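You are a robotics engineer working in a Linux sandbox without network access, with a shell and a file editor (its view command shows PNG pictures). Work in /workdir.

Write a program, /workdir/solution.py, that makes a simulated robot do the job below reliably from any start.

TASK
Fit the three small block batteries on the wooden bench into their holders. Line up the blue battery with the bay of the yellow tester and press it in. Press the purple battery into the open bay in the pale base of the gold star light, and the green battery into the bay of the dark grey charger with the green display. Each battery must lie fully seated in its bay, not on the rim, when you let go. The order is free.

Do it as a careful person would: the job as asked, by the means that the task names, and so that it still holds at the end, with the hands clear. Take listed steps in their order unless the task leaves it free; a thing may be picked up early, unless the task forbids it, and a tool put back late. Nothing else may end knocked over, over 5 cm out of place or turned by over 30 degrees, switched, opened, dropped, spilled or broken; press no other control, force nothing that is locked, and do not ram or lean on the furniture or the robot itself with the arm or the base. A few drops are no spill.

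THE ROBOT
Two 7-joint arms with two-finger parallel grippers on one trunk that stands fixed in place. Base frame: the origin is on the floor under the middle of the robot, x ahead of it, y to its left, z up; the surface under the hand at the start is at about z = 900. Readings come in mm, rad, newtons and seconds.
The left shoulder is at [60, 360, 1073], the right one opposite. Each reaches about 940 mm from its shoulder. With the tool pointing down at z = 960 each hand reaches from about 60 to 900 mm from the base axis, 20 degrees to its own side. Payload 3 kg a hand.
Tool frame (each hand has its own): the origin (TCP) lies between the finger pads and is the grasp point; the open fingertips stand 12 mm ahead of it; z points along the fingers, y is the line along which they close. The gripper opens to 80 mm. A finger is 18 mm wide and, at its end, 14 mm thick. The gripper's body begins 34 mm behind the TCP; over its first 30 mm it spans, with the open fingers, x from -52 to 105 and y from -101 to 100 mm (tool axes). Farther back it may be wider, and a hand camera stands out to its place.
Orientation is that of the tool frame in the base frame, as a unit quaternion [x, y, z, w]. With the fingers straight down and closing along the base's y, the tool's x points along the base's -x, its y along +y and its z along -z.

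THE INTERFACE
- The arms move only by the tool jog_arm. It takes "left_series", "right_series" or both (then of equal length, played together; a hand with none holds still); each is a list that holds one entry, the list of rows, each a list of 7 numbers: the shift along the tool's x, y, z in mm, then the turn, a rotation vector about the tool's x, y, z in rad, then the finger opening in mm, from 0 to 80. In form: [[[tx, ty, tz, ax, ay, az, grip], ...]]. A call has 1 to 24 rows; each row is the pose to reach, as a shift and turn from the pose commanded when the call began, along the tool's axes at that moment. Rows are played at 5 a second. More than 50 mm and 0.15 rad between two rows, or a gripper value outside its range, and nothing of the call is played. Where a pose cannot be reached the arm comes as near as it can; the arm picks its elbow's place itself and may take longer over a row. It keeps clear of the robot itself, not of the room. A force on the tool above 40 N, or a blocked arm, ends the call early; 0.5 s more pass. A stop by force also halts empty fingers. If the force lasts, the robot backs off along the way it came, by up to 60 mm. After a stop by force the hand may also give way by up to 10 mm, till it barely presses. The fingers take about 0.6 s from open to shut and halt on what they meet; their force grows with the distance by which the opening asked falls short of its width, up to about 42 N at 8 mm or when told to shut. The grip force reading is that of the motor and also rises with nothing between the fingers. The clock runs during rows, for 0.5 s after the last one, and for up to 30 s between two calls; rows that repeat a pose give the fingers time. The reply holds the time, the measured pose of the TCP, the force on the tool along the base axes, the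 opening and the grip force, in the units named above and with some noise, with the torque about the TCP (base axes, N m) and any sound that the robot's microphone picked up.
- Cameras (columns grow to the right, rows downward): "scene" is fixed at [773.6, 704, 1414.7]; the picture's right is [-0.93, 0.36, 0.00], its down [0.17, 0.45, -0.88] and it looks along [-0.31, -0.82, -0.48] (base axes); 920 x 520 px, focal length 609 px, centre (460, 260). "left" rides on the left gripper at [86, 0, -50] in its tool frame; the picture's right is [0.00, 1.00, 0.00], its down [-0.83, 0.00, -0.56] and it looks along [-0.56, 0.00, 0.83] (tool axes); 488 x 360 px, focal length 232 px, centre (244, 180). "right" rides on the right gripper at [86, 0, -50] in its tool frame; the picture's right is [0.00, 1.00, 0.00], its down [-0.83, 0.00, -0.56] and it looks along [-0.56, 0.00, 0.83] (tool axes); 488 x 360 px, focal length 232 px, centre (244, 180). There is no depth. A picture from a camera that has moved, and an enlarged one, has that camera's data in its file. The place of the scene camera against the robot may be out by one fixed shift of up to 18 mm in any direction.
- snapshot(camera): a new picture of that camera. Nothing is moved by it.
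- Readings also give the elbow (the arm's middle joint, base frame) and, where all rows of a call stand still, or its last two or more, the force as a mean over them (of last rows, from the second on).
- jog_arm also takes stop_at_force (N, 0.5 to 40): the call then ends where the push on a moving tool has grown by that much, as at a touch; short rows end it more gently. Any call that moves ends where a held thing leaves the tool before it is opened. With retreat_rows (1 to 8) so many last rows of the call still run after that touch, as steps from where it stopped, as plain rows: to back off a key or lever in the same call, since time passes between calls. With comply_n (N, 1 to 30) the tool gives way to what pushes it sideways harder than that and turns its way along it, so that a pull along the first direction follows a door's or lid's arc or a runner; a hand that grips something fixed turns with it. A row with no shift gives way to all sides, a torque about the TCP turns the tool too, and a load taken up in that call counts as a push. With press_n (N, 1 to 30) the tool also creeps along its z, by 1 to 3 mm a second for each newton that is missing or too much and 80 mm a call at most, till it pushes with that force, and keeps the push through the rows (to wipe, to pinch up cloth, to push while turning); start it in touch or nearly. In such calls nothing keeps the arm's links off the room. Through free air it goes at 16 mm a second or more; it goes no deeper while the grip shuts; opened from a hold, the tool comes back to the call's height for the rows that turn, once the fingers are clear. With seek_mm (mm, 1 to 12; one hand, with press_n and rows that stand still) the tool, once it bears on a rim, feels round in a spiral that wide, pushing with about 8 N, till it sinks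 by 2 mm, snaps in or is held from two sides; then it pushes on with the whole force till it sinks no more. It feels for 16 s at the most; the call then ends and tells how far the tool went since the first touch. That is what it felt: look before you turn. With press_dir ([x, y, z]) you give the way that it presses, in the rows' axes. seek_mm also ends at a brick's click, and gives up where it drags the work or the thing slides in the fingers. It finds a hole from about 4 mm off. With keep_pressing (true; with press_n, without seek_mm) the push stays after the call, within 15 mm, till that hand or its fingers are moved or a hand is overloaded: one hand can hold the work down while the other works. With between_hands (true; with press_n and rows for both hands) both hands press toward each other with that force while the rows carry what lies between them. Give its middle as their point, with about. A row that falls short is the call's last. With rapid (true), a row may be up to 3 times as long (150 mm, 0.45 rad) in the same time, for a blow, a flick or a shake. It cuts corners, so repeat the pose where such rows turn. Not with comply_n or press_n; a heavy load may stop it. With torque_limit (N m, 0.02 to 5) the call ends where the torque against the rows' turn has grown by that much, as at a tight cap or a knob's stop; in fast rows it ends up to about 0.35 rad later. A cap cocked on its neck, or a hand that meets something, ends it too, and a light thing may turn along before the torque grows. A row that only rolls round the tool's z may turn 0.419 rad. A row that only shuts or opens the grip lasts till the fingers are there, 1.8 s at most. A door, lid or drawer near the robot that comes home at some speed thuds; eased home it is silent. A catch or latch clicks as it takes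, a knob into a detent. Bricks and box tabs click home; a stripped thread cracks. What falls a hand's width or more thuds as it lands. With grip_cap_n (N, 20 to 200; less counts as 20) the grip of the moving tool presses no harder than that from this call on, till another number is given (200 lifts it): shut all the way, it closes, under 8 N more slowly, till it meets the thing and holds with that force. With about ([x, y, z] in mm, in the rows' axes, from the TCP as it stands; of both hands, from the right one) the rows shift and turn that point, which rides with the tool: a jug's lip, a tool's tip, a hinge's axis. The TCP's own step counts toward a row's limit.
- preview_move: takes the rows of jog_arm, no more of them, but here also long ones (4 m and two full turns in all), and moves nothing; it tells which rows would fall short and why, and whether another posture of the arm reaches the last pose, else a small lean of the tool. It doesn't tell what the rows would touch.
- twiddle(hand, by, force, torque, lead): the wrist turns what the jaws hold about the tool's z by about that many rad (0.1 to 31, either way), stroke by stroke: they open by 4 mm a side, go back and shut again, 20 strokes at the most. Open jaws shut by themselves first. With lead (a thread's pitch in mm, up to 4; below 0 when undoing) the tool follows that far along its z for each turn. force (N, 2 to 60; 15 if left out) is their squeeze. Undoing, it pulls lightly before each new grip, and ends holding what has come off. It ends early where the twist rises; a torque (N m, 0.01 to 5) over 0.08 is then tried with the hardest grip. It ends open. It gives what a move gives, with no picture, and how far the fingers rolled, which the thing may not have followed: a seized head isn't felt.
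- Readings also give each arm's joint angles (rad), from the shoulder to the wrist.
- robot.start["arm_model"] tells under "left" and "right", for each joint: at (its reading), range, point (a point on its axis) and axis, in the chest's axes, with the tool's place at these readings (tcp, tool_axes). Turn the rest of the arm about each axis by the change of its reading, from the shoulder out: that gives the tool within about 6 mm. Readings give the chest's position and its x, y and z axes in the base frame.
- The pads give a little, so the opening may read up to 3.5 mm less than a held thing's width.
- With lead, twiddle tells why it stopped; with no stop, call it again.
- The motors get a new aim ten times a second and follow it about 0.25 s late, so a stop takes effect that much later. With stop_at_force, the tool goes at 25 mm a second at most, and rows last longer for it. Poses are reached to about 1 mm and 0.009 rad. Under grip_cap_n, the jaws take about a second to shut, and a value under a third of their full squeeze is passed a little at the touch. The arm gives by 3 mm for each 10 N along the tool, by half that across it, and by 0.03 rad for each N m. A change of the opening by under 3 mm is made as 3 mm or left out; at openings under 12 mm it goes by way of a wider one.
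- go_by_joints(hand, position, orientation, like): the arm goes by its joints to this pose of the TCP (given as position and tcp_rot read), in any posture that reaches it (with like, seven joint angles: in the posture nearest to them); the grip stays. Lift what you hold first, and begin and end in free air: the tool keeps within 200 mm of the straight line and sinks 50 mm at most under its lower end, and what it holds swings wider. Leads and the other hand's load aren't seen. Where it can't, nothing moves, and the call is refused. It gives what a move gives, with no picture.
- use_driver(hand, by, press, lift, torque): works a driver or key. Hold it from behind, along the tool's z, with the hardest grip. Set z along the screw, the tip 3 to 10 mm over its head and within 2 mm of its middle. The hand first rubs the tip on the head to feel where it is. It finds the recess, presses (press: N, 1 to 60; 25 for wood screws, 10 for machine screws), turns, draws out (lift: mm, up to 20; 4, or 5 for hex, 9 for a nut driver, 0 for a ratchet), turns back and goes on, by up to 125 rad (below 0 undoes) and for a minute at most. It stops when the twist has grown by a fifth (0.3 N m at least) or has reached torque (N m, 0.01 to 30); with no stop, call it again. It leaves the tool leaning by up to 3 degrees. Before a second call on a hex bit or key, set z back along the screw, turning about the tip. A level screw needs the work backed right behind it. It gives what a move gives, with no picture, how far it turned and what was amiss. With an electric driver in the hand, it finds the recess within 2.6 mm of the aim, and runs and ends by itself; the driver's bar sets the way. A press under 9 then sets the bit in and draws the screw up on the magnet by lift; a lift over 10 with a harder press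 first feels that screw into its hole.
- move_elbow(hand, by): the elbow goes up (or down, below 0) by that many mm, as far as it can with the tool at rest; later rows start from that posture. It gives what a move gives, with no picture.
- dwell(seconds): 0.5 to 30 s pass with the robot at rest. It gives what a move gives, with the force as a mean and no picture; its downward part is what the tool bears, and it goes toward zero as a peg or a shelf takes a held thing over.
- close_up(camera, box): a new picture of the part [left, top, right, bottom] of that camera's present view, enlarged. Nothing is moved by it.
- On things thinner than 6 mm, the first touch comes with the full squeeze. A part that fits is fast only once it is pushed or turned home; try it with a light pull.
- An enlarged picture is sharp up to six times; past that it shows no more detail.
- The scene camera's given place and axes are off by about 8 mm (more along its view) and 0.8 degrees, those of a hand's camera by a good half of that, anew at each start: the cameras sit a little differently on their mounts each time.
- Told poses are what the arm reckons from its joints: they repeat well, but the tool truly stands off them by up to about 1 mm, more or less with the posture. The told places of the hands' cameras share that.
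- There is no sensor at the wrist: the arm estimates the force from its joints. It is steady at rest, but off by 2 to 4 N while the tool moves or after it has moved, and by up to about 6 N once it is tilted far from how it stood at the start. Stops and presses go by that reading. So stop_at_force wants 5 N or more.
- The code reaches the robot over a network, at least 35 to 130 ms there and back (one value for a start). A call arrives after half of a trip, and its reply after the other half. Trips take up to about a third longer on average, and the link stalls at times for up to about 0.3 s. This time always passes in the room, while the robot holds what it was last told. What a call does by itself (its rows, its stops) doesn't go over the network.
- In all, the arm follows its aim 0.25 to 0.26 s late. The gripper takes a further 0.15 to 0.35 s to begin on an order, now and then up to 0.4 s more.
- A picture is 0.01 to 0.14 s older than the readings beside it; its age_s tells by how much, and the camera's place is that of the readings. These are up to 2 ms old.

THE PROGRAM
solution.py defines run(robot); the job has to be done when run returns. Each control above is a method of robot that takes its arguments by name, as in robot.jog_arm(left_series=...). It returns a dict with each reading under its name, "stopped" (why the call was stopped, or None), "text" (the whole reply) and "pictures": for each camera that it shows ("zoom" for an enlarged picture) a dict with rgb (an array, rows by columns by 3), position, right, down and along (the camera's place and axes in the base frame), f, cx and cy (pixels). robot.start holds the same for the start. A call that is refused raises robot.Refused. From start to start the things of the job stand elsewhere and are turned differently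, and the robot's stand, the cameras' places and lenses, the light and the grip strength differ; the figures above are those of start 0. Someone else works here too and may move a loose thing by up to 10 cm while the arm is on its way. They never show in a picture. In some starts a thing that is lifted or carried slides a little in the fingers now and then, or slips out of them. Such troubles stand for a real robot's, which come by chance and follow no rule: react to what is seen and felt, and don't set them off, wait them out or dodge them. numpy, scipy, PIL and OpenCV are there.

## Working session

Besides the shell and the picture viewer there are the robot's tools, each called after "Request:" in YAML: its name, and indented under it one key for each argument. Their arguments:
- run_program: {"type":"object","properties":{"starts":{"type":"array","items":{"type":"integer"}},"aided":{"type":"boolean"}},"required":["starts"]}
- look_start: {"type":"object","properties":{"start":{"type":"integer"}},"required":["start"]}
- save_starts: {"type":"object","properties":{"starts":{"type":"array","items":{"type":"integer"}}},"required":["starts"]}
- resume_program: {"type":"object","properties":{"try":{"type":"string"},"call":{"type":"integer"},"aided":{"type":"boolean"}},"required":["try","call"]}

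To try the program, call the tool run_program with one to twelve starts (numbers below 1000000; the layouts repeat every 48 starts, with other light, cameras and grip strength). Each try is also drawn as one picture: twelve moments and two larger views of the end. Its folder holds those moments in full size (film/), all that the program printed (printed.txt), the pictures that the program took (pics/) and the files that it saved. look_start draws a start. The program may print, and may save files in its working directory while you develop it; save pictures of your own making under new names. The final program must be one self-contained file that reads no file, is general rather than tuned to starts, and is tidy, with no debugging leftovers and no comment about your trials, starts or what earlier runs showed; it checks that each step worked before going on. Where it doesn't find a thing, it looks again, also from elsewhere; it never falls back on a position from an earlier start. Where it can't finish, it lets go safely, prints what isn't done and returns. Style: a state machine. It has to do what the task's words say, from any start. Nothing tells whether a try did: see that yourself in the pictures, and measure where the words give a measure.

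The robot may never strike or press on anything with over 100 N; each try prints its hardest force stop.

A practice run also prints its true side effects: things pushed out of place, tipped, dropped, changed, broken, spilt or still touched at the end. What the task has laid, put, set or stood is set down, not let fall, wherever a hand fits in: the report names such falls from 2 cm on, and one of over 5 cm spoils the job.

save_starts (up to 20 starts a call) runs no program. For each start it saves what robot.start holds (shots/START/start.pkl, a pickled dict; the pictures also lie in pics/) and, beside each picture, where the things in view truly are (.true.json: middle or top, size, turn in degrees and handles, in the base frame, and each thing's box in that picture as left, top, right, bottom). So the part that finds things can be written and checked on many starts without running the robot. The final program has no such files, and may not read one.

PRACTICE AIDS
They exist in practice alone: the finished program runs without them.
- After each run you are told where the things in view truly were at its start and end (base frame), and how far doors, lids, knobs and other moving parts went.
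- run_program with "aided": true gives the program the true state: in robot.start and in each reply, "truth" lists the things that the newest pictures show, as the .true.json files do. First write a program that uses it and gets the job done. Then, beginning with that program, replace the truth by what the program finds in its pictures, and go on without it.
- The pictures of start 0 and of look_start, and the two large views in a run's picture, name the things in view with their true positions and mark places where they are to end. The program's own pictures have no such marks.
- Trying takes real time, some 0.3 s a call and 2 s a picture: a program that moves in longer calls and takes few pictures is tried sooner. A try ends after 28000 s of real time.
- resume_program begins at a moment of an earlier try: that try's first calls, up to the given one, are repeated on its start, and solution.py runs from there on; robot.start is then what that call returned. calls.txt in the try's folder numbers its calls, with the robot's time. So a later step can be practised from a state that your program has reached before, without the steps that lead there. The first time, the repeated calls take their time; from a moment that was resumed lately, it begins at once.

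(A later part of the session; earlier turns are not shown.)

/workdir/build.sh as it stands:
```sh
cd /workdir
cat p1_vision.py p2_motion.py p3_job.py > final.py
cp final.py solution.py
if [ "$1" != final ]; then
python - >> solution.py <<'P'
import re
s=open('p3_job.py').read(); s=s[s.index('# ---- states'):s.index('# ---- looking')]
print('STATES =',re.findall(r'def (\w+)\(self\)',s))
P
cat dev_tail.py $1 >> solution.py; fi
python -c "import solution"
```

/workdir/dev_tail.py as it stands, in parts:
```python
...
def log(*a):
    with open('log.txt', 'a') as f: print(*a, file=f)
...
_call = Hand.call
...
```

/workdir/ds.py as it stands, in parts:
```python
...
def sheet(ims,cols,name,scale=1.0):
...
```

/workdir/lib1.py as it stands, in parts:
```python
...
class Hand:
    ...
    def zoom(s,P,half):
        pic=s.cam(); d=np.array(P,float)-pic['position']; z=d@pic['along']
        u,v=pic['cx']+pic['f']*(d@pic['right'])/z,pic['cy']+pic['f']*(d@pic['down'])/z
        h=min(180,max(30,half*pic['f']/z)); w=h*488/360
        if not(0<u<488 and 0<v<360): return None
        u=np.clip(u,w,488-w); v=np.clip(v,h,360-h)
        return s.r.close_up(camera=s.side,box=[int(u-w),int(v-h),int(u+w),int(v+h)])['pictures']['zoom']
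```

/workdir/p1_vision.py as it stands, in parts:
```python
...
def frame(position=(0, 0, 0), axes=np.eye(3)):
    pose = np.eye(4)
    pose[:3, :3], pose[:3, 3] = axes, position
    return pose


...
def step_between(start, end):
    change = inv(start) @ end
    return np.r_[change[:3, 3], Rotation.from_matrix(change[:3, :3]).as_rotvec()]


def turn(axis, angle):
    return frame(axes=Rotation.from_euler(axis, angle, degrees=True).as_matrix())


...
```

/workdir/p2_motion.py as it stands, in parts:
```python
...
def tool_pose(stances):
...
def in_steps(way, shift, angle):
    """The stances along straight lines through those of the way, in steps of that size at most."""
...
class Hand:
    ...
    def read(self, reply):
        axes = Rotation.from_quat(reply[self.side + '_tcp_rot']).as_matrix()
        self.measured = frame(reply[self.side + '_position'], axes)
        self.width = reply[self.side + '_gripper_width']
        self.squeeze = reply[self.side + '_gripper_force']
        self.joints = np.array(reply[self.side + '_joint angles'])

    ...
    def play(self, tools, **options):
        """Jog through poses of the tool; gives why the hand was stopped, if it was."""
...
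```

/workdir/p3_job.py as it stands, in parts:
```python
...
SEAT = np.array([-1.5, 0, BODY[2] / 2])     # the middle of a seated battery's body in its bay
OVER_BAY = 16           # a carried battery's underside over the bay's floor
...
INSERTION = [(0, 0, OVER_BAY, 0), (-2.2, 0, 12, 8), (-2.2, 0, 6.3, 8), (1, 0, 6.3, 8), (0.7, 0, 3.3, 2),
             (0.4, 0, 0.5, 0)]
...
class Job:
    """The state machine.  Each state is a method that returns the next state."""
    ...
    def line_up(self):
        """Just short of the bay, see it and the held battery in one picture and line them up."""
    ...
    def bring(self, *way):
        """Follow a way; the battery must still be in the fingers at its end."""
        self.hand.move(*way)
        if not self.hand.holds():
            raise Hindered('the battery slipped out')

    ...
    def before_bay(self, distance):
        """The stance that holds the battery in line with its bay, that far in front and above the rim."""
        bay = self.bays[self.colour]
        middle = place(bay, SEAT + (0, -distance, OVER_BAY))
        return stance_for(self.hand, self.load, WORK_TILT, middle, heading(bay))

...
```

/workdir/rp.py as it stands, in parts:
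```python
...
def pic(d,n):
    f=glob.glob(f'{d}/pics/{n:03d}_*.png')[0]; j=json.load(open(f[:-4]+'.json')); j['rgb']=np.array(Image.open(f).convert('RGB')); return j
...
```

View /workdir/runs/017_start237/film.png

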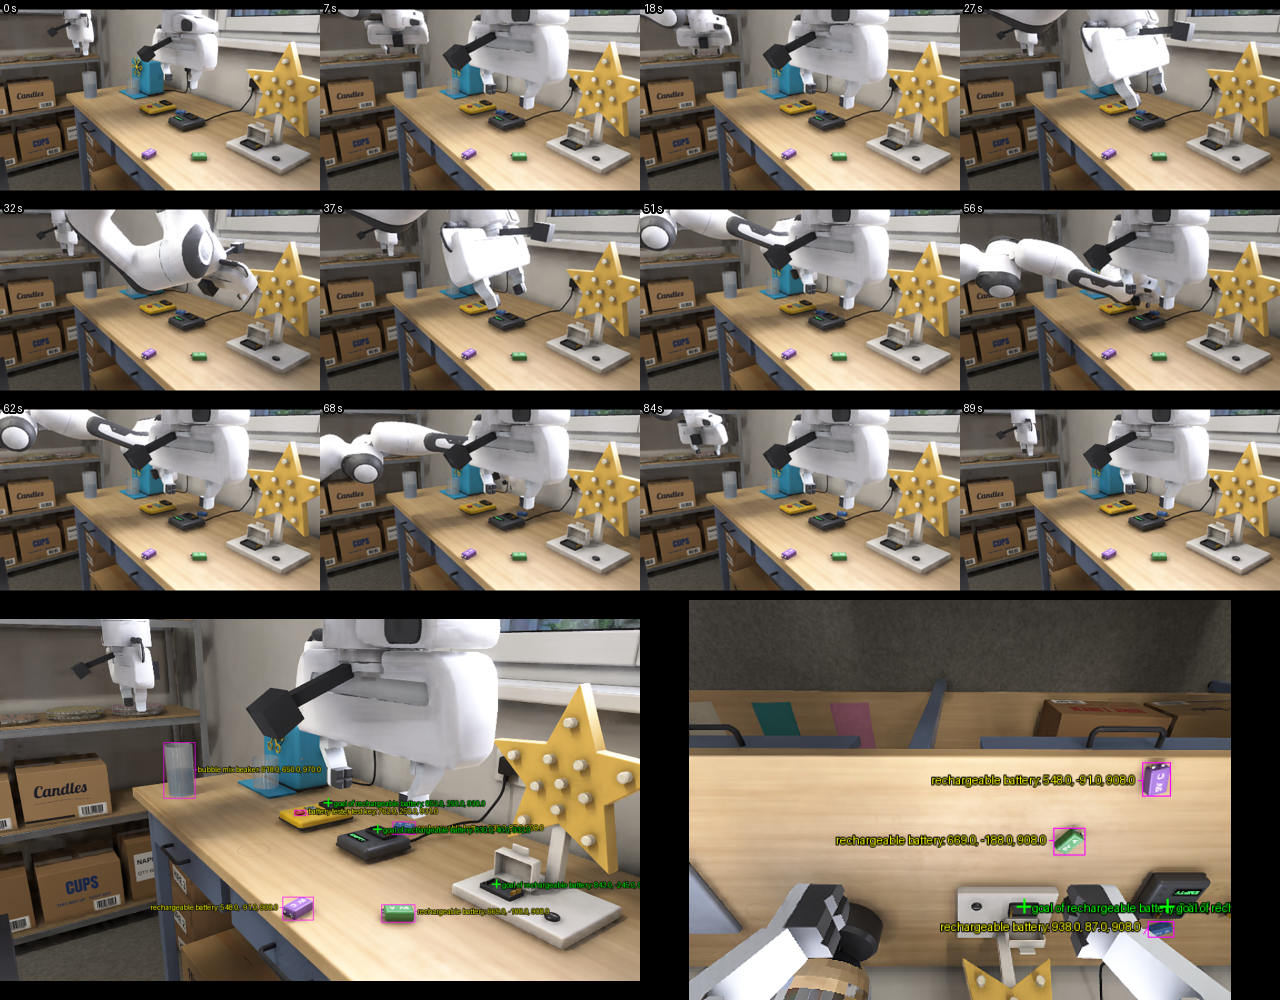

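```bash
cd /workdir && head -50 runs/017_start237/log.txt | cut -c1-200; cat lay.py; cat rp.py ds.py
```

```text
== survey None left [ 463.8  238.8 1204.6  179.9    0. ] [ 0.1 -0.4  0.1  2.2  0.1  1.4  0.2]
   cal [-0.9  2.6 -1.2]
   bay [852.7 250.  933. ] yaw -90.1 sl 0.0 
   bay [829.7  41.4 932.9] yaw -90.2 sl 0.0 
   cal [1.5 1.8 6.2]
   bay None guess [835.1  19.2 932.7] yaw -74.0 sl 0.0
   bay [ 841.7 -245.9  922.7] yaw -90.0 sl 0.0 
== choose None right [ 690.2 -260.5 1130.7   -0.    42.1] [ 1.1 -0.  -0.9  2.2 -0.5  0.2 -2.6]
== locate blue right [ 690.2 -260.5 1130.7   -0.    42.1] [ 1.1 -0.  -0.9  2.2 -0.5  0.2 -2.6]
   bat [869.8 152.7 909.2] yaw 122.7 sl 0.2 h 134.6 
== plan blue left [ 807.9  169.2 1050.   -14.2   20.2] [ 0.7  0.6 -0.6  1.4  0.4  0.8 -3.4]
   grip left (np.int64(0), -1, 30, 3, 3.5) for_bay False cpu 0.7
== approach blue left [ 807.9  169.2 1050.   -14.2   20.2] [ 0.7  0.6 -0.6  1.4  0.4  0.8 -3.4]
   bat None  guess [869.8 152.7 909.2] yaw 122.7 sl 0.2
== withdraw blue left [868.7 153.6 949.2  32.7  29.9] [ 0.8  1.1 -0.8  1.1  0.4  0.8 -2.3]
== locate blue left [868.7 153.6 979.2  32.7  29.9] [ 0.8  1.1 -0.8  1.1  0.4  0.9 -2.3]
== locate blue left [ 808.1  168.5 1050.   -14.4   20. ] [ 0.7  0.6 -0.6  1.4  0.4  0.8 -3.4]
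   bat [939.7  84.4 909.1] yaw 120.9 sl 0.5 h 134.5 
== plan blue left [ 872.4  109.  1049.9  -17.1   19.9] [ 0.5  1.  -0.5  0.8  0.4  1.1 -3.3]
   grip left (np.int64(0), -1, 30, 3, 3.5) for_bay False cpu 0.3
== choose blue left [ 872.4  109.  1049.9  -17.1   19.9] [ 0.5  1.  -0.5  0.8  0.4  1.1 -3.3]
== locate green left [ 872.4  109.  1049.9  -17.1   19.9] [ 0.5  1.  -0.5  0.8  0.4  1.1 -3.3]
   HINDERED NoWay()
== recover green left [ 872.4  109.  1049.9  -17.1   19.9] [ 0.5  1.  -0.5  0.8  0.4  1.1 -3.3]
== withdraw green left [ 872.4  109.  1049.9  -17.1   19.9] [ 0.5  1.  -0.5  0.8  0.4  1.1 -3.3]
== locate green left [ 872.4  109.  1049.9  -17.1   19.9] [ 0.5  1.  -0.5  0.8  0.4  1.1 -3.3]
   HINDERED NoWay()
== recover green left [ 872.4  109.  1049.9  -17.1   19.9] [ 0.5  1.  -0.5  0.8  0.4  1.1 -3.3]
== withdraw green left [ 872.4  109.  1049.9  -17.1   19.9] [ 0.5  1.  -0.5  0.8  0.4  1.1 -3.3]
== locate green left [ 872.4  109.  1049.9  -17.1   19.9] [ 0.5  1.  -0.5  0.8  0.4  1.1 -3.3]
   HINDERED NoWay()
== recover green left [ 872.4  109.  1049.9  -17.1   19.9] [ 0.5  1.  -0.5  0.8  0.4  1.1 -3.3]
== withdraw green left [ 872.4  109.  1049.9  -17.1   19.9] [ 0.5  1.  -0.5  0.8  0.4  1.1 -3.3]
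== locate green left [ 872.4  109.  1049.9  -17.1   19.9] [ 0.5  1.  -0.5  0.8  0.4  1.1 -3.3]
   HINDERED NoWay()
== recover green left [ 872.4  109.  1049.9  -17.1   19.9] [ 0.5  1.  -0.5  0.8  0.4  1.1 -3.3]
== withdraw green left [ 872.4  109.  1049.9  -17.1   19.9] [ 0.5  1.  -0.5  0.8  0.4  1.1 -3.3]
== locate green left [ 872.4  109.  1049.9  -17.1   19.9] [ 0.5  1.  -0.5  0.8  0.4  1.1 -3.3]
   HINDERED NoWay()
== recover green left [ 872.4  109.  1049.9  -17.1   19.9] [ 0.5  1.  -0.5  0.8  0.4  1.1 -3.3]
== withdraw green left [ 872.4  109.  1049.9  -17.1   19.9] [ 0.5  1.  -0.5  0.8  0.4  1.1 -3.3]
== locate green left [ 872.4  109.  1049.9  -17.1   19.9] [ 0.5  1.  -0.5  0.8  0.4  1.1 -3.3]
   HINDERED NoWay()
== recover green left [ 872.4  109.  1049.9  -17.1   19.9] [ 0.5  1.  -0.5  0.8  0.4  1.1 -3.3]
== withdraw green left [ 872.4  109.  1049.9  -17.1   19.9] [ 0.5  1.  -0.5  0.8  0.4  1.1 -3.3]
== locate green left [ 872.4  109.  1049.9  -17.1   19.9] [ 0.5  1.  -0.5  0.8  0.4  1.1 -3.3]
   HINDERED NoWay()
== recover green left [ 872.4  109.  1049.9  -17.1   19.9] [ 0.5  1.  -0.5  0.8  0.4  1.1 -3.3]
== withdraw green left [ 872.4  109.  1049.9  -17.1   19.9] [ 0.5  1.  -0.5  0.8  0.4  1.1 -3.3]
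== locate green left [ 872.4  109.  1049.9  -17.1   19.9] [ 0.5  1.  -0.5  0.8  0.4  1.1 -3.3]
import json,numpy as np
def layout(s):
    th={}; bats={}
    for c in ['scene','left','right']:
        t=json.load(open(f'/workdir/shots/{s}/pics/000_{c}.true.json'))['things']
        b=[x for x in t if x['name']=='rechargeable battery']
        if len(b)==3: bats=dict(zip(('blue','purple','green'),b))
        for x in t: th[x['name']]=x
    return th,bats
# helpers: load pictures of a run
import json,glob,numpy as np,cv2,os
from PIL import Image
from final import *
np.set_printoptions(precision=1,suppress=True,linewidth=190)
def pic(d,n):
    f=glob.glob(f'{d}/pics/{n:03d}_*.png')[0]; j=json.load(open(f[:-4]+'.json')); j['rgb']=np.array(Image.open(f).convert('RGB')); return j
def draw(view,pose,edges,im=None,col=(255,0,0)):
    im=np.clip(view.rgb,0,255).astype(np.uint8).copy() if im is None else im
    for e in view.project(place(pose,edges[:,:2])): cv2.line(im,tuple((e[0]*16).astype(int)),tuple((e[1]*16).astype(int)),col,1,cv2.LINE_AA,4)
    return im
import pickle,glob,numpy as np,cv2
def sets(pat='runs/012_start*'):
    for d in sorted(glob.glob('/workdir/'+pat)):
        yield d.split('start')[-1],pickle.load(open(d+'/data.pkl','rb'))
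def sheet(ims,cols,name,scale=1.0):
    ims=[cv2.resize(i,None,fx=scale,fy=scale,interpolation=cv2.INTER_AREA) for i in ims]
    h=max(i.shape[0] for i in ims); w=max(i.shape[1] for i in ims); rows=(len(ims)+cols-1)//cols
    M=np.zeros((rows*h,cols*w,3),np.uint8)
    for k,i in enumerate(ims):
        if i.ndim==2: i=np.dstack([i]*3)
        M[(k//cols)*h:(k//cols)*h+i.shape[0],(k%cols)*w:(k%cols)*w+i.shape[1]]=i
    cv2.imwrite('/workdir/v/'+name,M[:,:,::-1])
```

```bash
cd /workdir && python sm.py 'runs/017_*' 420; echo; awk '/== carry green/{f=1} f' runs/017_start203/log.txt | cut -c1-170 | head -44
```

```text
017_start199 SURVEY |BLUE L P A G C (stop) <('stopped in row 10 (left hand): the held t> REC w L FIT |GREEN L bay? P A G C line ins chk |PURPLE LAY FIT |rev fin u1
017_start200 SURVEY bay? |BLUE L LAY L P A bat? w L FIT |GREEN LAY FIT |PURPLE LAY FIT |rev fin u0
017_start202 SURVEY |BLUE L LAY FIT |GREEN LAY FIT |PURPLE LAY L P A G C line ins (stop) bat? line ins chk |rev fin u1
017_start203 SURVEY |BLUE LAY FIT |GREEN LAY L P A G C line ins (stop) notseated line ins (stop) notseated line ins chk |PURPLE LAY FIT |rev fin u0
017_start208 SURVEY bay? |BLUE LAY FIT |GREEN LAY FIT |PURPLE LAY LAY FIT |rev fin u1
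017_start215 SURVEY |BLUE L P A G lay (stop) <('stopped in row 4 (left hand): the held th> REC w LAY FIT |GREEN L P A G lay (stop) <('stopped in row 6 (right hand): the held t> REC w L P A G lay (stop) <('stopped in row 5 (right hand): the held t> REC w L P A G lay (stop) <('stopped in row 13 (right hand): the held > REC w L L P A G C (stop) <('stopped in row 8 (right hand): the held t> REC w L FIT |PURPLE L P A G lay (stop) <('s
017_start219 SURVEY |BLUE L P A G lay (stop) <('stopped in row 11 (left hand): the held t> REC w L P A G C (stop) <('stopped in row 6 (left hand): the held th> REC w L FIT |GREEN L P A G lay (stop) <('stopped in row 21 (right hand): the held > REC w L P A G C line ins (stop) <('stopped in row 4 (left hand): the held th> REC w ok notseated P A G C line ins notseated line ins notseated line lay set w FIT |PURPLE LAY FIT |rev fin u 
017_start225 SURVEY bay? |BLUE LAY FIT |GREEN L P A G lay (stop) <('stopped in row 24 (right hand): the held > REC w LAY FIT |PURPLE L P A G lay (stop) <('stopped in row 10 (right hand): the held > REC w L P A G lay (stop) <('stopped in row 23 (right hand): the held > REC w FIT |rev fin u1
017_start231 SURVEY |BLUE L P A G lay set (stop) w FIT |GREEN LAY FIT |PURPLE L P A G (stop) w L P A G lay set (stop) w FIT |rev fin u2
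017_start237 SURVEY bay? |BLUE L P A bat? w L L P |GREEN { L <NoWay()> REC w }* L |PURPLE { L <NoWay()> REC w }* L |BLUE { L P }* L |rev fin u0

== carry green right [666.  -59.5 926.6   0.4  42. ] [ 1.1  0.5 -0.7  2.1 -0.9  0.  -1.7]
   bay [829.9 -10.  932.2] yaw -89.6 sl 0.0 
== line_up green right [704.3  -6.4 976.   -0.   42. ] [ 0.9  0.5 -0.4  1.9 -0.7  0.2 -1.9]
   bay [830.7 -10.1 932.8] yaw -89.9 sl 0.0 
   bat [795.7  -9.  955.9] yaw -89.4 sl 1.8 h 12.1 
== insert green right [796.6  -9.  974.8   0.4  42.1] [ 0.6  0.7 -0.3  1.5 -0.6  0.3 -2.2]
   STOP stopped in row 14 (right hand): the force on the tool changed by as much as was asked; the commanded pose now lies on the row's line, as far along as the tool got
   bat [831.1  -9.3 947.3] yaw -90.1 sl 1.6 h 12.2 
   seated False [0.7 0.4 6.2]
== line_up green right [832.1  -9.7 976.   -0.2  42. ] [ 0.6  0.8 -0.2  1.3 -0.5  0.4 -2.3]
   bay [830.6 -10.  932.6] yaw -89.9 sl 0.0 
   bat [796.4  -9.2 956.6] yaw -89.9 sl 1.4 h 12.3 
== insert green right [797.4  -9.5 975.7  -0.2  41.9] [ 0.6  0.7 -0.3  1.5 -0.5  0.3 -2.2]
   STOP stopped in row 14 (right hand): the force on the tool changed by as much as was asked; the commanded pose now lies on the row's line, as far along as the tool got
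   bat [831.1  -8.8 947.2] yaw -89.7 sl 1.8 h 12.2 
   seated False [0.2 0.5 6.4]
== line_up green right [832.   -9.2 975.9  -0.   42.1] [ 0.6  0.8 -0.2  1.3 -0.5  0.4 -2.3]
   bay [830.7 -10.5 932.8] yaw -90.0 sl 0.0 
   bat [796.4 -10.9 956.6] yaw -89.7 sl 1.7 h 12.4 
   bay [830.7 -10.2 932.8] yaw -90.0 sl 0.0 
   bat [797.1  -8.3 957.2] yaw -90.3 sl 0.2 h 12.2 
== insert green right [798.   -8.4 976.2  -0.5  42.1] [ 0.6  0.7 -0.3  1.5 -0.6  0.3 -2.2]
   press [831.3, -8.4, 959.4] [-1.5, -1.2, 12.2] 43.0
   bat [830.5  -8.6 940.6] yaw -89.8 sl 1.2 h 12.2 
   seated True [-0.1 -0.2 -0.5]
== check green right [830.1  -8.8 983.5  -0.3  41.6] [ 0.6  0.8 -0.2  1.3 -0.5  0.4 -2.3]
   bat [830.6  -8.6 941.2] yaw -90.1 sl 1.4 h 46.9 
   seated True [-0.2 -0.1  0.1]
== choose green right [801.3 -10.1 994.8   0.3  42.2] [ 0.6  0.7 -0.2  1.5 -0.6  0.4 -2.2]
== locate purple right [801.3 -10.1 994.8   0.3  42.2] [ 0.6  0.7 -0.2  1.5 -0.6  0.4 -2.2]
   bat [684.8  31.6 910.1] yaw 168.0 sl 0.2 h 134.8 
== plan purple left [ 629.    61.2 1051.1  -27.7   19.9] [-1.8 -0.2  2.2  2.   0.3  0.6 -3.4]
   grip right (np.int64(0), 1, 0, 3, 7) for_bay False cpu 1.8
== approach purple right [ 450. -380. 1190. -180.    0.] [-0.3 -0.6  0.2  2.3  0.1  1.4 -0.2]
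   bat [684.8  31.1 908.9] yaw 167.9 sl 0.2 h 34.8 
== pick_up purple right [ 682.8   31.5  915.7 -102.1    0. ] [ 0.3  0.8  0.3  1.4 -0.2  1.  -0.7]
   width 47.4 41.4
== lay_out purple right [ 682.8   31.5  915.7 -102.1    0. ] [ 0.3  0.8  0.3  1.4 -0.2  1.  -0.7]
== set_down purple right [ 726.  -297.3  927.2    0.2    0. ] [-0.4  0.6  0.6  1.7 -0.4  1.  -2.8]
== withdraw purple right [ 726.  -297.3  914.1    0.2    0. ] [-0.4  0.6  0.6  1.7 -0.4  0.9 -2.8]
== locate purple right [ 726.  -297.3  944.1    0.2    0. ] [-0.4  0.6  0.6  1.7 -0.4  1.  -2.8]
   bat [ 726.1 -295.6  908.8] yaw 90.1 sl 0.1 h 134.2 
== plan purple right [ 663.6 -302.2 1049.2    5.8   20.1] [-0.6  0.1  0.7  2.2 -0.1  0.6 -3.1]
   grip right (0, 1, 42, 11.9, 7) for_bay True cpu 0.0
```

```bash
cd /workdir && awk '/== carry purple/{f=1} f' runs/017_start202/log.txt | cut -c1-170 | head -24; echo; grep -n -B8 -A3 'STOP' runs/017_start231/log.txt | cut -c1-190 | head -50
```

```text
== carry purple right [ 678.1 -295.   925.7    0.2   42.3] [ 0.9  0.6 -1.   2.2 -1.  -0.4 -1.9]
   bay [ 842.1 -295.   923.1] yaw -89.9 sl 0.0 
== line_up purple right [ 718.3 -293.6  967.4    0.2   42. ] [ 0.2  0.4 -0.2  2.1 -1.1 -0.1 -2. ]
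   bay [ 843.  -294.8  922.8] yaw -90.2 sl 0.0 
   bat [ 808.  -293.9  946.6] yaw -89.9 sl 0.3 h 12.2 
== insert purple right [ 808.  -294.   965.5    0.2   42. ] [-0.1  0.6  0.1  1.8 -0.9  0.1 -2.3]
   STOP stopped in row 14 (right hand): the force on the tool changed by as much as was asked; the commanded pose now lies on the row's line, as far along as the tool got
   bat None  guess [ 843.4 -293.8  936.5] yaw -90.3 sl 0.6
== line_up purple right [ 843.3 -294.   966.    -0.2   42.2] [-0.1  0.7  0.2  1.7 -0.8  0.1 -2.4]
   bay [ 843.  -294.9  922.8] yaw -90.1 sl 0.0 
   bat [ 809.4 -294.2  947.6] yaw -90.4 sl 0.8 h 12.3 
== insert purple right [ 809.5 -294.3  966.7   -0.1   41.7] [-0.1  0.6  0.1  1.8 -0.9  0.1 -2.3]
   press [843.3, -293.5, 948.7] [-1.1, 0.2, 12.0] 43.1
   bat [ 843.2 -294.3  929.6] yaw -90.2 sl 0.6 h 12.6 
   seated True [ 0.9  0.2 -1.5]
== check purple right [ 842.5 -293.8  975.4    0.3   41.9] [-0.2  0.6  0.2  1.7 -0.8  0.2 -2.4]
   bat [ 843.4 -294.1  930.4] yaw -89.9 sl 0.7 h 47.2 
   seated True [ 0.7  0.4 -0.7]
== choose purple right [ 812.5 -295.2  984.3   -0.3   42. ] [-0.2  0.5  0.2  1.8 -0.8  0.1 -2.4]
== review purple right [ 812.5 -295.2  984.3   -0.3   42. ] [-0.2  0.5  0.2  1.8 -0.8  0.1 -2.4]
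== choose blue left [ 791.5  212.8 1050.   -11.4   20. ] [ 0.2  0.5 -0.   1.6  0.   0.7 -3.1]
== finish blue left [ 791.5  212.8 1050.   -11.4   20. ] [ 0.2  0.5 -0.   1.6  0.   0.7 -3.1]

10-== plan blue left [ 740.1   46.6 1049.4  -24.7   19.9] [-0.2  0.6  0.8  1.6 -0.6  0.8 -2.8]
11-   grip left (np.int64(0), 1, -10, 3, 7) for_bay False cpu 0.5
12-== approach blue left [ 740.1   46.6 1049.4  -24.7   19.9] [-0.2  0.6  0.8  1.6 -0.6  0.8 -2.8]
13-   bat [795.6  21.5 908.2] yaw 9.5 sl 0.6 h 33.6 
14-== pick_up blue left [797.6  21.8 916.4  99.5 -10. ] [ 0.2  1.1  0.4  0.9 -0.3  1.2 -0.9]
15-   width 47.5 32.9
16-== lay_out blue left [797.6  21.8 916.4  99.5 -10. ] [ 0.2  1.1  0.4  0.9 -0.3  1.2 -0.9]
17-== set_down blue left [600.  146.2 928.7   0.2 -10. ] [-0.4  0.5  0.8  1.9 -0.3  1.  -2.5]
18:   STOP stopped in row 6 (left hand): the force on the tool changed by as much as was asked; the commanded pose now lies on the row's line, as far along as the tool got [598.8, 145.5, 927
19-== withdraw blue left [598.8 145.5 927.3   0.2  -9.9] [-0.4  0.5  0.8  1.9 -0.3  1.  -2.5]
20-== locate blue left [598.8 145.5 957.3   0.2  -9.9] [-0.4  0.4  0.8  1.9 -0.3  1.1 -2.6]
21-   bat [599.8 144.9 909.8] yaw 90.3 sl 0.4 h 134.4 
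--
77-== locate purple right [751.5 -61.9 987.2   0.2  42. ] [-2.2 -0.6  2.6  1.8 -0.2  0.1 -2.4]
78-   UNTWIST right [-2.3  0.7  2.5  2.3 -0.4  1.5  0.3] [-0.2 -0.5  0.1  2.3  0.1  1.4 -0.1] [ 449.8 -379.8 1190.6 -180.2   -0.1]
79-   bat [580.9 -15.5 905.9] yaw 33.2 sl 0.1 h 134.4 
80-== plan purple right [ 529.7  -50.9 1046.6   33.4   20. ] [ 0.1 -0.1  0.4  2.3  0.1  0.5 -3.2]
81-   grip right (np.int64(1), 1, 0, 3, 7) for_bay False cpu 2.2
82-== approach purple right [ 529.7  -50.9 1046.6   33.4   20. ] [ 0.1 -0.1  0.4  2.3  0.1  0.5 -3.2]
83-   bat [584.9 -12.7 904.8] yaw 33.2 sl 0.3 h 33.4 
84-== pick_up purple right [ 584.9  -12.7  911.6 -146.8    0. ] [ 0.2  0.5  0.4  1.9 -0.2  0.8  0.2]
85:   STOP stopped in row 1 (right hand): the force on the tool passed its limit at 40 N (the readings are from after the stop); the commanded pose is now the measured one [584.0, -11.9, 912
86-   width 39.4 0.1
87-== withdraw purple right [ 584.9  -12.7  911.6 -146.8    0. ] [ 0.2  0.5  0.4  1.9 -0.2  0.8  0.2]
88-== locate purple right [ 584.9  -12.7  941.6 -146.8    0. ] [ 0.2  0.4  0.4  1.9 -0.2  0.9  0.1]
--
90-== plan purple right [ 530.5  -48.5 1046.8   33.7   20.4] [ 0.1 -0.1  0.4  2.3  0.1  0.5 -3.2]
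91-   grip right (np.int64(1), 1, 0, 3, 7) for_bay False cpu 2.1
92-== approach purple right [ 530.5  -48.5 1046.8   33.7   20.4] [ 0.1 -0.1  0.4  2.3  0.1  0.5 -3.2]
93-   bat [585.4 -12.4 904.9] yaw 33.2 sl 0.6 h 30.8 
94-== pick_up purple right [ 585.4  -12.4  911.7 -146.8    0. ] [ 0.2  0.5  0.4  1.9 -0.2  0.8  0.2]
95-   width 25.4 33.1
96-== lay_out purple right [ 585.4  -12.4  911.7 -146.8    0. ] [ 0.2  0.5  0.4  1.9 -0.2  0.8  0.2]
97-== set_down purple right [ 676.4 -345.4  927.3 -269.9    0. ] [ 0.1  0.4 -0.1  1.9  0.   0.8  1.6]
98:   STOP stopped in row 6 (right hand): the force on the tool changed by as much as was asked; the commanded pose now lies on the row's line, as far along as the tool got [678.1, -345.5, 9
99-== withdraw purple right [ 678.1 -345.5  927.7 -269.5    0. ] [ 0.   0.4 -0.   1.9  0.   0.8  1.6]
100-== locate purple right [ 678.1 -345.5  957.7 -269.5    0. ] [ 0.1  0.3 -0.   1.9  0.   0.9  1.6]
101-   bat [ 676.4 -344.2  905.5] yaw 90.6 sl 0.4 h 134.5 
```

```bash
cd /workdir && grep -n -i 'stop' runs/017_start203/calls.txt | cut -c1-260 | head; grep STOP runs/017_start203/log.txt runs/017_start202/log.txt | cut -c200-330; ls runs/017_start203/pics | grep png | tr '\n' ' '; head -5 runs/017_start203/calls.txt | cut -c1-200
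```

```text
31.9, -8.9, 965.0] [1.3, 1.0, 0.0] 43.0 clock: 196.4 left_position: [449.3, 380.6, 1190.4] left_tcp_rot: [0.0, 1.0, -0.001, -0.001]
31.3, -8.7, 965.5] [-0.2, -1.4, 0.7] 43.0 clock: 204.5 left_position: [449.2, 380.5, 1190.5] left_tcp_rot: [0.0, 1.0, -0.001, -0.00
43.0, -292.8, 956.0] [-0.4, 0.7, 0.8] 43.1 clock: 270.7 left_position: [450.1, 380.8, 1190.5] left_tcp_rot: [-0.001, 1.0, -0.001, -
000_left.png 000_right.png 000_scene.png 006_left.png 007_zoom.png 009_zoom.png 017_right.png 018_zoom.png 027_left.png 028_zoom.png 034_zoom.png 052_left.png 053_zoom.png 058_zoom.png 062_zoom.png 067_zoom.png 069_zoom.png 075_zoom.png 080_zoom.png 088_right.png 089_zoom.png 096_zoom.png 111_right.png 112_zoom.png 117_zoom.png 120_zoom.png 122_zoom.png 127_zoom.png 129_zoom.png 132_zoom.png 136_zoom.png 139_zoom.png 142_zoom.png 144_zoom.png 150_zoom.png 155_zoom.png 162_left.png 163_zoom.png 172_zoom.png 186_right.png 187_zoom.png 192_zoom.png 195_zoom.png 199_zoom.png 201_zoom.png 207_zoom.png 211_zoom.png 215_right.png 222_left.png 1 2.6 s jog_arm
2 2.7 s preview_move
3 7.0 s jog_arm
4 11.2 s jog_arm
5 11.4 s snapshot
```

```bash
cd /workdir && python - <<'E'
from rp import *; from ds import sheet
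d='runs/017_start203'
sheet([pic(d,n)['rgb'] for n in (129,132,136,139,150)]+[pic('runs/017_start202',n)['rgb'] for n in [int(f.split('/')[-1][:3]) for f in sorted(glob.glob('runs/017_start202/pics/*zoom.png'))][-4:-3]],3,'a.png',0.62)
print(pic(d,132)['rgb'].shape)
E
```

```text
(360, 488, 3)
```

View /workdir/v/a.png

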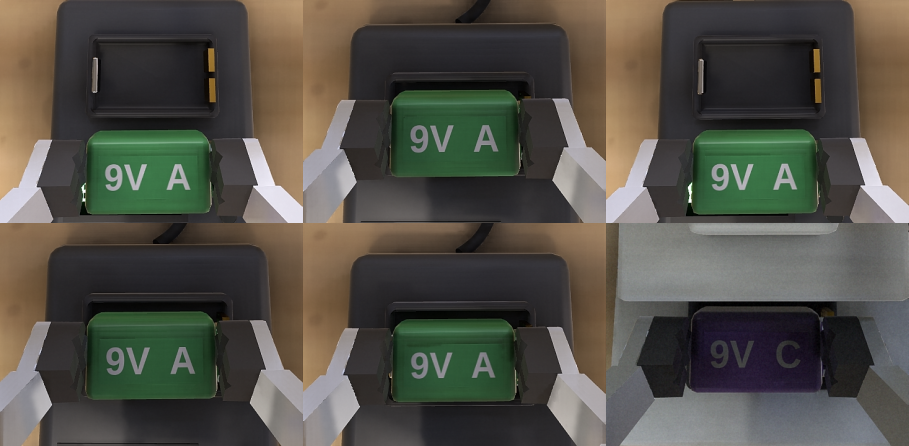

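```bash
cd /workdir && cat > x_ins.py <<'E'

_insert = Job.insert
_done = set()
def insert(self):
    hand = self.hand
    if self.colour not in _done:
        _done.add(self.colour)
        for off in (0, -0.7, -1.4, 0.7, 1.4, -2.1):
            bay = self.bays[self.colour]
            above = self.before_bay(0)
            self.bring(above)
            tool = inv(bay @ frame(SEAT + (0, 0, OVER_BAY))) @ tool_pose(above)
            rows = in_steps(INSERTION, 1.6, 3) + (off, 0, 0, 0)
            tools = [bay @ frame(SEAT + row[:3]) @ turn('y', row[3]) @ tool for row in rows]
            f0 = None; cur = hand.tool
            log('XX', self.colour, hand.side, 'off', off, 'bay', bay[:3, 3].round(2).tolist())
            for k, (row, t) in enumerate(zip(rows, tools)):
                six = step_between(cur, t)
                r = _call(hand, hand.robot.jog_arm, [six] * 3); cur = t
                hand.read(r)
                f = bay[:3, :3].T @ np.array(r[hand.side + '_force'])
                b = inv(bay) @ hand.measured @ inv(tool)
                if k >= 5: log('XX   ', row, 'meas', b[:3, 3] - SEAT, 'dip %.1f' % np.degrees(-np.arcsin(b[2, 0])), 'f', f, r['stopped'] or '')
                if norm(f) > 16: break
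            back = tools[:k][::-1] + [tool_pose(above)] * 2
            hand.tool = cur
            hand.play(back)
            if Job.line_up(self).__name__ != 'insert': break
    return _insert(self)
Job.insert = insert
E
sh build.sh x_ins.py
```

```text
(no output)
```

Request:
run_program:
  starts: [203]

```text
start 203: the program ran to its end; ended at 747 s after 483 calls; force stops 0; side effects: none; picture: runs/018_start203/film.png
truly, at the start (base frame, mm): rechargeable battery middle [809.0, 289.0, 908.0], turned -164.0 degrees; battery tester bay top [853.0, 200.0, 930.0], turned -90.0 degrees; rechargeable battery middle [682.0, 32.0, 908.0], turned 168.0 degrees; star light battery bay top [843.0, -295.0, 922.0], turned -90.0 degrees; rechargeable battery middle [635.0, -157.0, 908.0], turned -169.0 degrees; battery charger bay top [830.0, -10.0, 932.0], turned -90.0 degrees; battery tester test key middle [762.0, 200.0, 931.0], slid to -0.0 (shut 0.0, open 2.0); battery tester middle [808.0, 200.0, 921.0], turned -90.0 degrees; star marquee light middle [878.0, -330.0, 1075.0], turned -90.0 degrees; star light battery lid middle [881.0, -295.0, 954.0], turned to 85.0 degrees (shut 0.0, open 85.0); star marquee light power switch middle [833.0, -390.0, 923.0], slid to -0.0 (shut 0.0, open 2.0); bubble machine power switch middle [938.0, 460.0, 1103.0], slid to -0.0 (shut 0.0, open 2.0)
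truly, at the end (base frame, mm): rechargeable battery middle [855.0, 195.0, 939.0], turned -93.0 degrees; battery tester bay top [855.0, 195.0, 930.0], turned -93.0 degrees; rechargeable battery middle [842.0, -297.0, 931.0], turned -90.0 degrees; star light battery bay top [843.0, -297.0, 922.0], turned -90.0 degrees; rechargeable battery middle [833.0, -14.0, 941.0], turned -92.0 degrees; battery charger bay top [833.0, -14.0, 932.0], turned -92.0 degrees; battery tester test key middle [764.0, 199.0, 931.0], slid to -0.0 (shut 0.0, open 2.0)
truly, parts that move: battery tester test key slides from 0 (shut) to 2 (open) mm: -0 at the start, -0 to -0 on the way, -0 at the end; star light battery lid turns from 0 (shut) to 85 (open) degrees: 85 at the start, 85 to 85 on the way, 85 at the end; star marquee light power switch slides from 0 (shut) to 2 (open) mm: -0 at the start, -0 to -0 on the way, -0 at the end; bubble machine power switch slides from 0 (shut) to 2 (open) mm: -0 at the start, -0 to -0 on the way, -0 at the end; bubble wand wheel turns from 0 (shut) to 360 (open) degrees: 0 at the start, 0 to 0 on the way, 0 at the end; hire bench first drawer slides from 0 (shut) to 320 (open) mm: 0 at the start, 0 to 0 on the way, 0 at the end; hire bench second drawer slides from 0 (shut) to 320 (open) mm: 0 at the start, 0 to 0 on the way, 0 at the end; mirror ball globe turns from 0 (shut) to 360 (open) degrees: -0 at the start, -0 to -0 on the way, -0 at the end
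```

```bash
cd /workdir && cat > insl.py <<'E'
import re,sys,glob
for d in sorted(glob.glob(sys.argv[1])):
    cur=None
    for l in open(d+'/log.txt'):
        if l.startswith('XX '):
            if not l.startswith('XX   '):
                print(); print(l[3:].strip().replace('bay ',''),end=': '); continue
            n=[float(x) for x in re.findall(r'-?\d+\.?\d*',l.split('stopped')[0])]
            row,meas,dip,f=n[:4],n[4:7],n[7],n[8:11]
            if row[2]<6.5: print('%.1f,%.1f(%d,%d)'%(meas[0],meas[2],round(f[0]),round(f[2])),end=' ')
E
python insl.py 'runs/018*'
```

```text
blue left off 0 [853.85, 200.28, 930.25]: -1.5,6.5(-2,-2) 0.1,6.6(-3,-3) 1.7,6.6(-5,-2) 1.8,5.4(-3,-2) 1.3,3.1(-3,0) 1.5,1.7(-3,-1) 1.4,0.8(-3,0) 
blue left off -0.7 [854.32, 198.58, 930.42]: -2.7,7.1(-3,-2) -1.1,7.2(-4,-3) 0.5,7.1(-3,-3) 0.9,5.9(-4,-1) 0.3,4.3(-2,-1) 0.7,3.0(-1,-1) 0.1,1.5(-2,-1) 
blue left off -1.4 [854.67, 198.53, 930.24]: -3.0,5.7(-1,0) -1.9,5.6(-2,0) -0.0,5.4(-1,0) 0.0,5.1(-4,-1) -0.4,3.6(-3,-1) -0.6,1.9(-2,0) -0.4,0.7(-1,-1) 
blue left off 0.7 [854.95, 199.26, 930.36]: -1.3,6.8(-1,-2) 0.1,6.7(-2,-1) 1.5,6.6(-3,0) 1.9,5.4(-2,0) 1.6,3.8(-3,-1) 1.3,2.1(-3,1) 1.4,1.3(-2,-1) 
blue left off 1.4 [855.15, 198.35, 930.52]: -0.4,6.8(-3,-2) 0.8,6.6(-3,-2) 2.5,6.6(-4,-1) 2.7,5.2(-4,-1) 1.9,5.8(-5,1) 2.0,6.0(-4,3) 2.2,6.8(-3,6) 
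blue left off -2.1 [855.73, 195.54, 930.46]: -4.3,6.1(-2,-2) -3.1,6.1(-1,-1) -0.8,5.8(-3,-1) -1.7,5.0(-2,0) -0.7,5.8(-5,3) -0.8,6.2(-4,5) -0.8,6.7(-3,8) 
green right off 0 [830.61, -10.16, 932.62]: -2.6,6.8(0,1) -0.8,6.8(0,1) -0.1,6.7(-1,1) 0.2,5.6(0,2) 0.3,3.9(0,2) 0.3,2.6(-2,1) 0.0,1.0(-2,0) 
green right off -0.7 [830.72, -10.91, 932.67]: -4.1,6.7(0,2) -1.8,6.3(0,0) -0.9,7.3(0,2) -1.0,5.6(0,1) -0.8,4.7(0,1) -1.1,2.8(0,1) -1.0,1.4(0,2) 
green right off -1.4 [830.9, -10.62, 932.91]: -4.0,7.1(0,1) -2.6,6.8(0,1) -0.3,6.4(0,1) -0.7,5.7(0,3) -0.7,4.4(0,1) -0.6,2.0(1,1) -0.4,1.0(0,2) 
green right off 0.7 [831.22, -10.44, 932.51]: -1.8,6.9(0,0) -0.2,6.7(0,2) 1.1,6.7(-2,2) 1.8,5.5(2,2) 0.9,3.3(0,1) 0.8,2.1(0,1) 1.1,1.2(0,2) 
green right off 1.4 [832.02, -11.91, 932.98]: -1.2,6.3(0,1) 0.3,6.0(-1,2) 1.6,6.2(-3,2) 2.1,4.6(0,1) 1.7,3.6(0,1) 1.5,2.0(0,1) 1.8,0.8(0,1) 
green right off -2.1 [833.05, -14.14, 932.98]: -5.5,6.8(0,2) -3.4,6.7(0,1) -2.4,6.7(0,0) -1.5,5.9(0,3) -2.6,7.1(-1,6) -2.8,7.3(1,8) -2.9,7.7(1,10) 
purple right off 0 [843.49, -294.79, 922.79]: -2.8,6.7(0,1) -1.0,6.4(0,1) 0.7,6.4(-1,2) 0.7,5.4(1,0) 0.0,3.9(0,1) -0.2,2.3(1,2) 0.7,0.9(0,3) 
purple right off -0.7 [843.32, -295.4, 922.76]: -3.5,6.6(0,2) -1.9,6.3(-1,1) -0.5,6.0(0,0) -0.5,5.4(0,0) -0.8,3.3(1,2) -0.2,2.3(0,2) -1.3,1.2(-1,1) 
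purple right off -1.4 [843.39, -294.98, 922.94]: -3.8,6.8(1,2) -2.3,6.5(0,2) -0.4,6.3(1,2) -0.2,4.7(2,0) -0.8,3.1(1,1) -1.0,2.1(1,2) -1.3,0.6(2,1) 
purple right off 0.7 [843.49, -294.31, 922.94]: -2.1,6.7(0,2) -0.3,6.5(0,0) 0.3,6.6(-3,2) 0.4,4.8(-1,0) 0.6,3.2(0,1) 0.7,2.3(0,2) 0.4,0.9(1,1) 
purple right off 1.4 [843.36, -294.76, 923.13]: -0.9,6.6(0,2) 0.4,6.4(0,1) 0.6,6.5(-3,2) 2.0,4.8(-2,2) 1.9,3.5(1,2) 1.2,2.0(0,2) 1.5,1.1(0,0) 
purple right off -2.1 [843.22, -296.85, 923.02]: -4.6,6.2(0,1) -3.0,5.8(1,1) -1.0,5.8(0,2) -1.3,5.1(0,1) -2.3,6.3(-1,7) -2.5,6.6(2,8) -2.4,6.6(0,10) 
```

```bash
cd /workdir && grep -v '^== \(choose\|withdraw\|plan\|locate\)' runs/017_start231/log.txt | cut -c1-95 | head -64; grep STOP runs/017_start231/log.txt | cut -c150-260; grep -c . runs/017_start231/calls.txt; ls runs/017_start231/film
```

```text
== survey None left [ 625.3  235.2 1251.5  180.     0. ] [ 0.1  0.1  0.1  1.5 -0.   1.6  0.2]
   cal [ 1.9 -2.6  3.9]
   bay [805.  149.1 933.6] yaw -89.8 sl 0.0 
   bay [782.1 -56.9 939.3] yaw -90.1 sl 0.0 
   cal [  1.3  -3.3 -10.6]
   bay [ 791.4 -345.3  919.8] yaw -89.9 sl 0.0 
   bat [796.4  20.5 908.9] yaw 8.9 sl 0.0 h 134.3 
   grip left (np.int64(0), 1, -10, 3, 7) for_bay False cpu 0.5
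== approach blue left [ 740.1   46.6 1049.4  -24.7   19.9] [-0.2  0.6  0.8  1.6 -0.6  0.8 -2.8]
   bat [795.6  21.5 908.2] yaw 9.5 sl 0.6 h 33.6 
== pick_up blue left [797.6  21.8 916.4  99.5 -10. ] [ 0.2  1.1  0.4  0.9 -0.3  1.2 -0.9]
   width 47.5 32.9
== lay_out blue left [797.6  21.8 916.4  99.5 -10. ] [ 0.2  1.1  0.4  0.9 -0.3  1.2 -0.9]
== set_down blue left [600.  146.2 928.7   0.2 -10. ] [-0.4  0.5  0.8  1.9 -0.3  1.  -2.5]
   STOP stopped in row 6 (left hand): the force on the tool changed by as much as was asked; th
   bat [599.8 144.9 909.8] yaw 90.3 sl 0.4 h 134.4 
   grip left (0, 1, 42, 11.9, 7) for_bay True cpu 0.0
== approach blue left [ 540.8  171.  1050.3  -21.4   19.8] [-0.4 -0.3  0.8  2.5  0.4  0.6 -3.4]
   bat [599.5 145.1 909.2] yaw -89.8 sl 0.4 h 42.9 
   bat [598.9 145.2 908.2] yaw -89.8 sl 0.6 h 12.0 
== pick_up blue left [599.7 145.1 926.9   0.2  42.1] [-1.7 -0.5  2.1  2.5  0.  -0.3 -2.5]
   width 43.2 33.3
== carry blue left [599.7 145.1 926.9   0.2  42.1] [-1.7 -0.5  2.1  2.5  0.  -0.3 -2.5]
   bay [803.6 150.1 932.6] yaw -89.4 sl 0.0 
== line_up blue left [680.9 150.6 976.9   0.4  41.9] [-2.  -0.4  2.3  2.2  0.  -0.1 -2.7]
   bay [804.4 149.8 932.1] yaw -89.9 sl 0.0 
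   bat [769.9 150.8 956.1] yaw -89.1 sl 1.0 h 12.5 
== insert blue left [770.7 150.8 975.4   0.6  42.2] [-2.3 -0.6  2.6  1.9  0.   0.  -2.7]
   press [804.9, 151.1, 957.9] [-2.6, 2.9, 12.3] 43.2
   bat [805.2 150.9 939.7] yaw -90.4 sl 5.0 h 11.8 
   seated True [ 0.4  0.8 -0.6]
== check blue left [804.6 151.4 983.   -0.3  41.8] [-2.4 -0.6  2.7  1.8  0.   0.1 -2.8]
   bat [805.7 150.8 939.9] yaw -90.3 sl 4.7 h 46.6 
   seated True [ 0.5  1.2 -0.4]
   UNTWIST left [-2.3  0.7  2.5  2.3 -0.4  1.5  0.3] [-0.6 -0.6  0.4  2.3  0.2  1.4 -0.3] [ 449
   bat [ 573.8 -146.5  904.6] yaw 37.7 sl 0.9 h 136.2 
   grip right (np.int64(0), 1, 0, 3, 7) for_bay False cpu 2.0
== approach green right [ 518.1 -172.5 1047.    22.4   20.2] [ 0.5 -0.3 -0.1  2.5 -0.1  0.5 -3.
   bat [ 577.  -147.1  905.1] yaw 38.0 sl 0.9 h 29.4 
== pick_up green right [ 578.6 -145.9  911.9 -232.     0. ] [ 0.2  0.3  0.2  2.2 -0.1  0.7  1.4
   width 47.5 32.9
== lay_out green right [ 578.6 -145.9  911.9 -232.     0. ] [ 0.2  0.3  0.2  2.2 -0.1  0.7  1.4
== set_down green right [ 617.  -108.7  927.4   -0.1    0. ] [-0.3  0.5  0.7  2.  -0.4  0.9 -2.
   bat [ 618.  -108.   904.3] yaw 90.3 sl 0.2 h 135.4 
   grip right (0, 1, 42, 11.9, 7) for_bay True cpu 0.0
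== approach green right [ 558.2 -134.3 1046.    24.5   20.1] [-0.4 -0.2  0.8  2.4  0.2  0.5 -3.
   bat [ 620.2 -106.9  904.9] yaw -89.7 sl 0.2 h 41.1 
   bat [ 620.3 -106.8  904.4] yaw -90.0 sl 0.1 h 8.5 
   bat [ 620.6 -106.8  904.6] yaw -89.8 sl 0.1 h 12.2 
== pick_up green right [ 620.8 -106.3  923.5    0.1   41.8] [-1.7 -0.5  2.1  2.3 -0.5 -0.2 -2.1
   width 43.2 32.6
== carry green right [ 620.8 -106.3  923.5    0.1   41.8] [-1.7 -0.6  2.1  2.3 -0.5 -0.2 -2.1]
   bay [779.8 -60.9 928.8] yaw -89.7 sl 0.0 
== line_up green right [657.  -55.5 982.7  -0.5  42.1] [-1.8 -0.5  2.2  2.1 -0.4  0.1 -2.1]
   bay [780.5 -60.6 929. ] yaw -89.9 sl 0.0 
   bat [745.7 -59.6 952.5] yaw -89.7 sl 0.3 h 12.9 
== insert green right [745.9 -59.7 972.1   0.3  42.1] [-2.2 -0.6  2.6  1.9 -0.3  0.1 -2.3]
   press [780.5, -59.0, 959.3] [-2.7, -1.6, 11.3] 43.2
   bat [781.3 -59.7 936.3] yaw -90.1 sl 0.2 h 13.0 
   seated True [ 0.6  0.8 -1. ]
== check green right [779.4 -58.7 983.9  -0.3  41.9] [-2.3 -0.7  2.6  1.7 -0.2  0.2 -2.4]
   bat [781.2 -59.7 936.8] yaw -90.0 sl 0.4 h 43.6 
   seated True [ 0.6  0.7 -0.5]
   UNTWIST right [-2.3  0.7  2.5  2.3 -0.4  1.5  0.3] [-0.2 -0.5  0.1  2.3  0.1  1.4 -0.1] [ 44
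ong as the tool got [598.8, 145.5, 927.3] [-0.3, -0.3, 0.2] 43.0 clock: 72.7 left_position: [598.8, 145.5, 927.
ow the measured one [584.0, -11.9, 912.5] [-0.5, -1.4, 0.8] 31.4 clock: 244.6 left_position: [450.0, 379.8, 118
long as the tool got [678.1, -345.5, 927.7] [0.9, -1.9, 0.6] 25.0 clock: 283.8 left_position: [450.1, 379.8, 11
192
00_0s.png
01_17s.png
02_48s.png
03_67s.png
04_85s.png
05_113s.png
06_141s.png
07_178s.png
08_212s.png
09_256s.png
10_320s.png
11_360s.png
```

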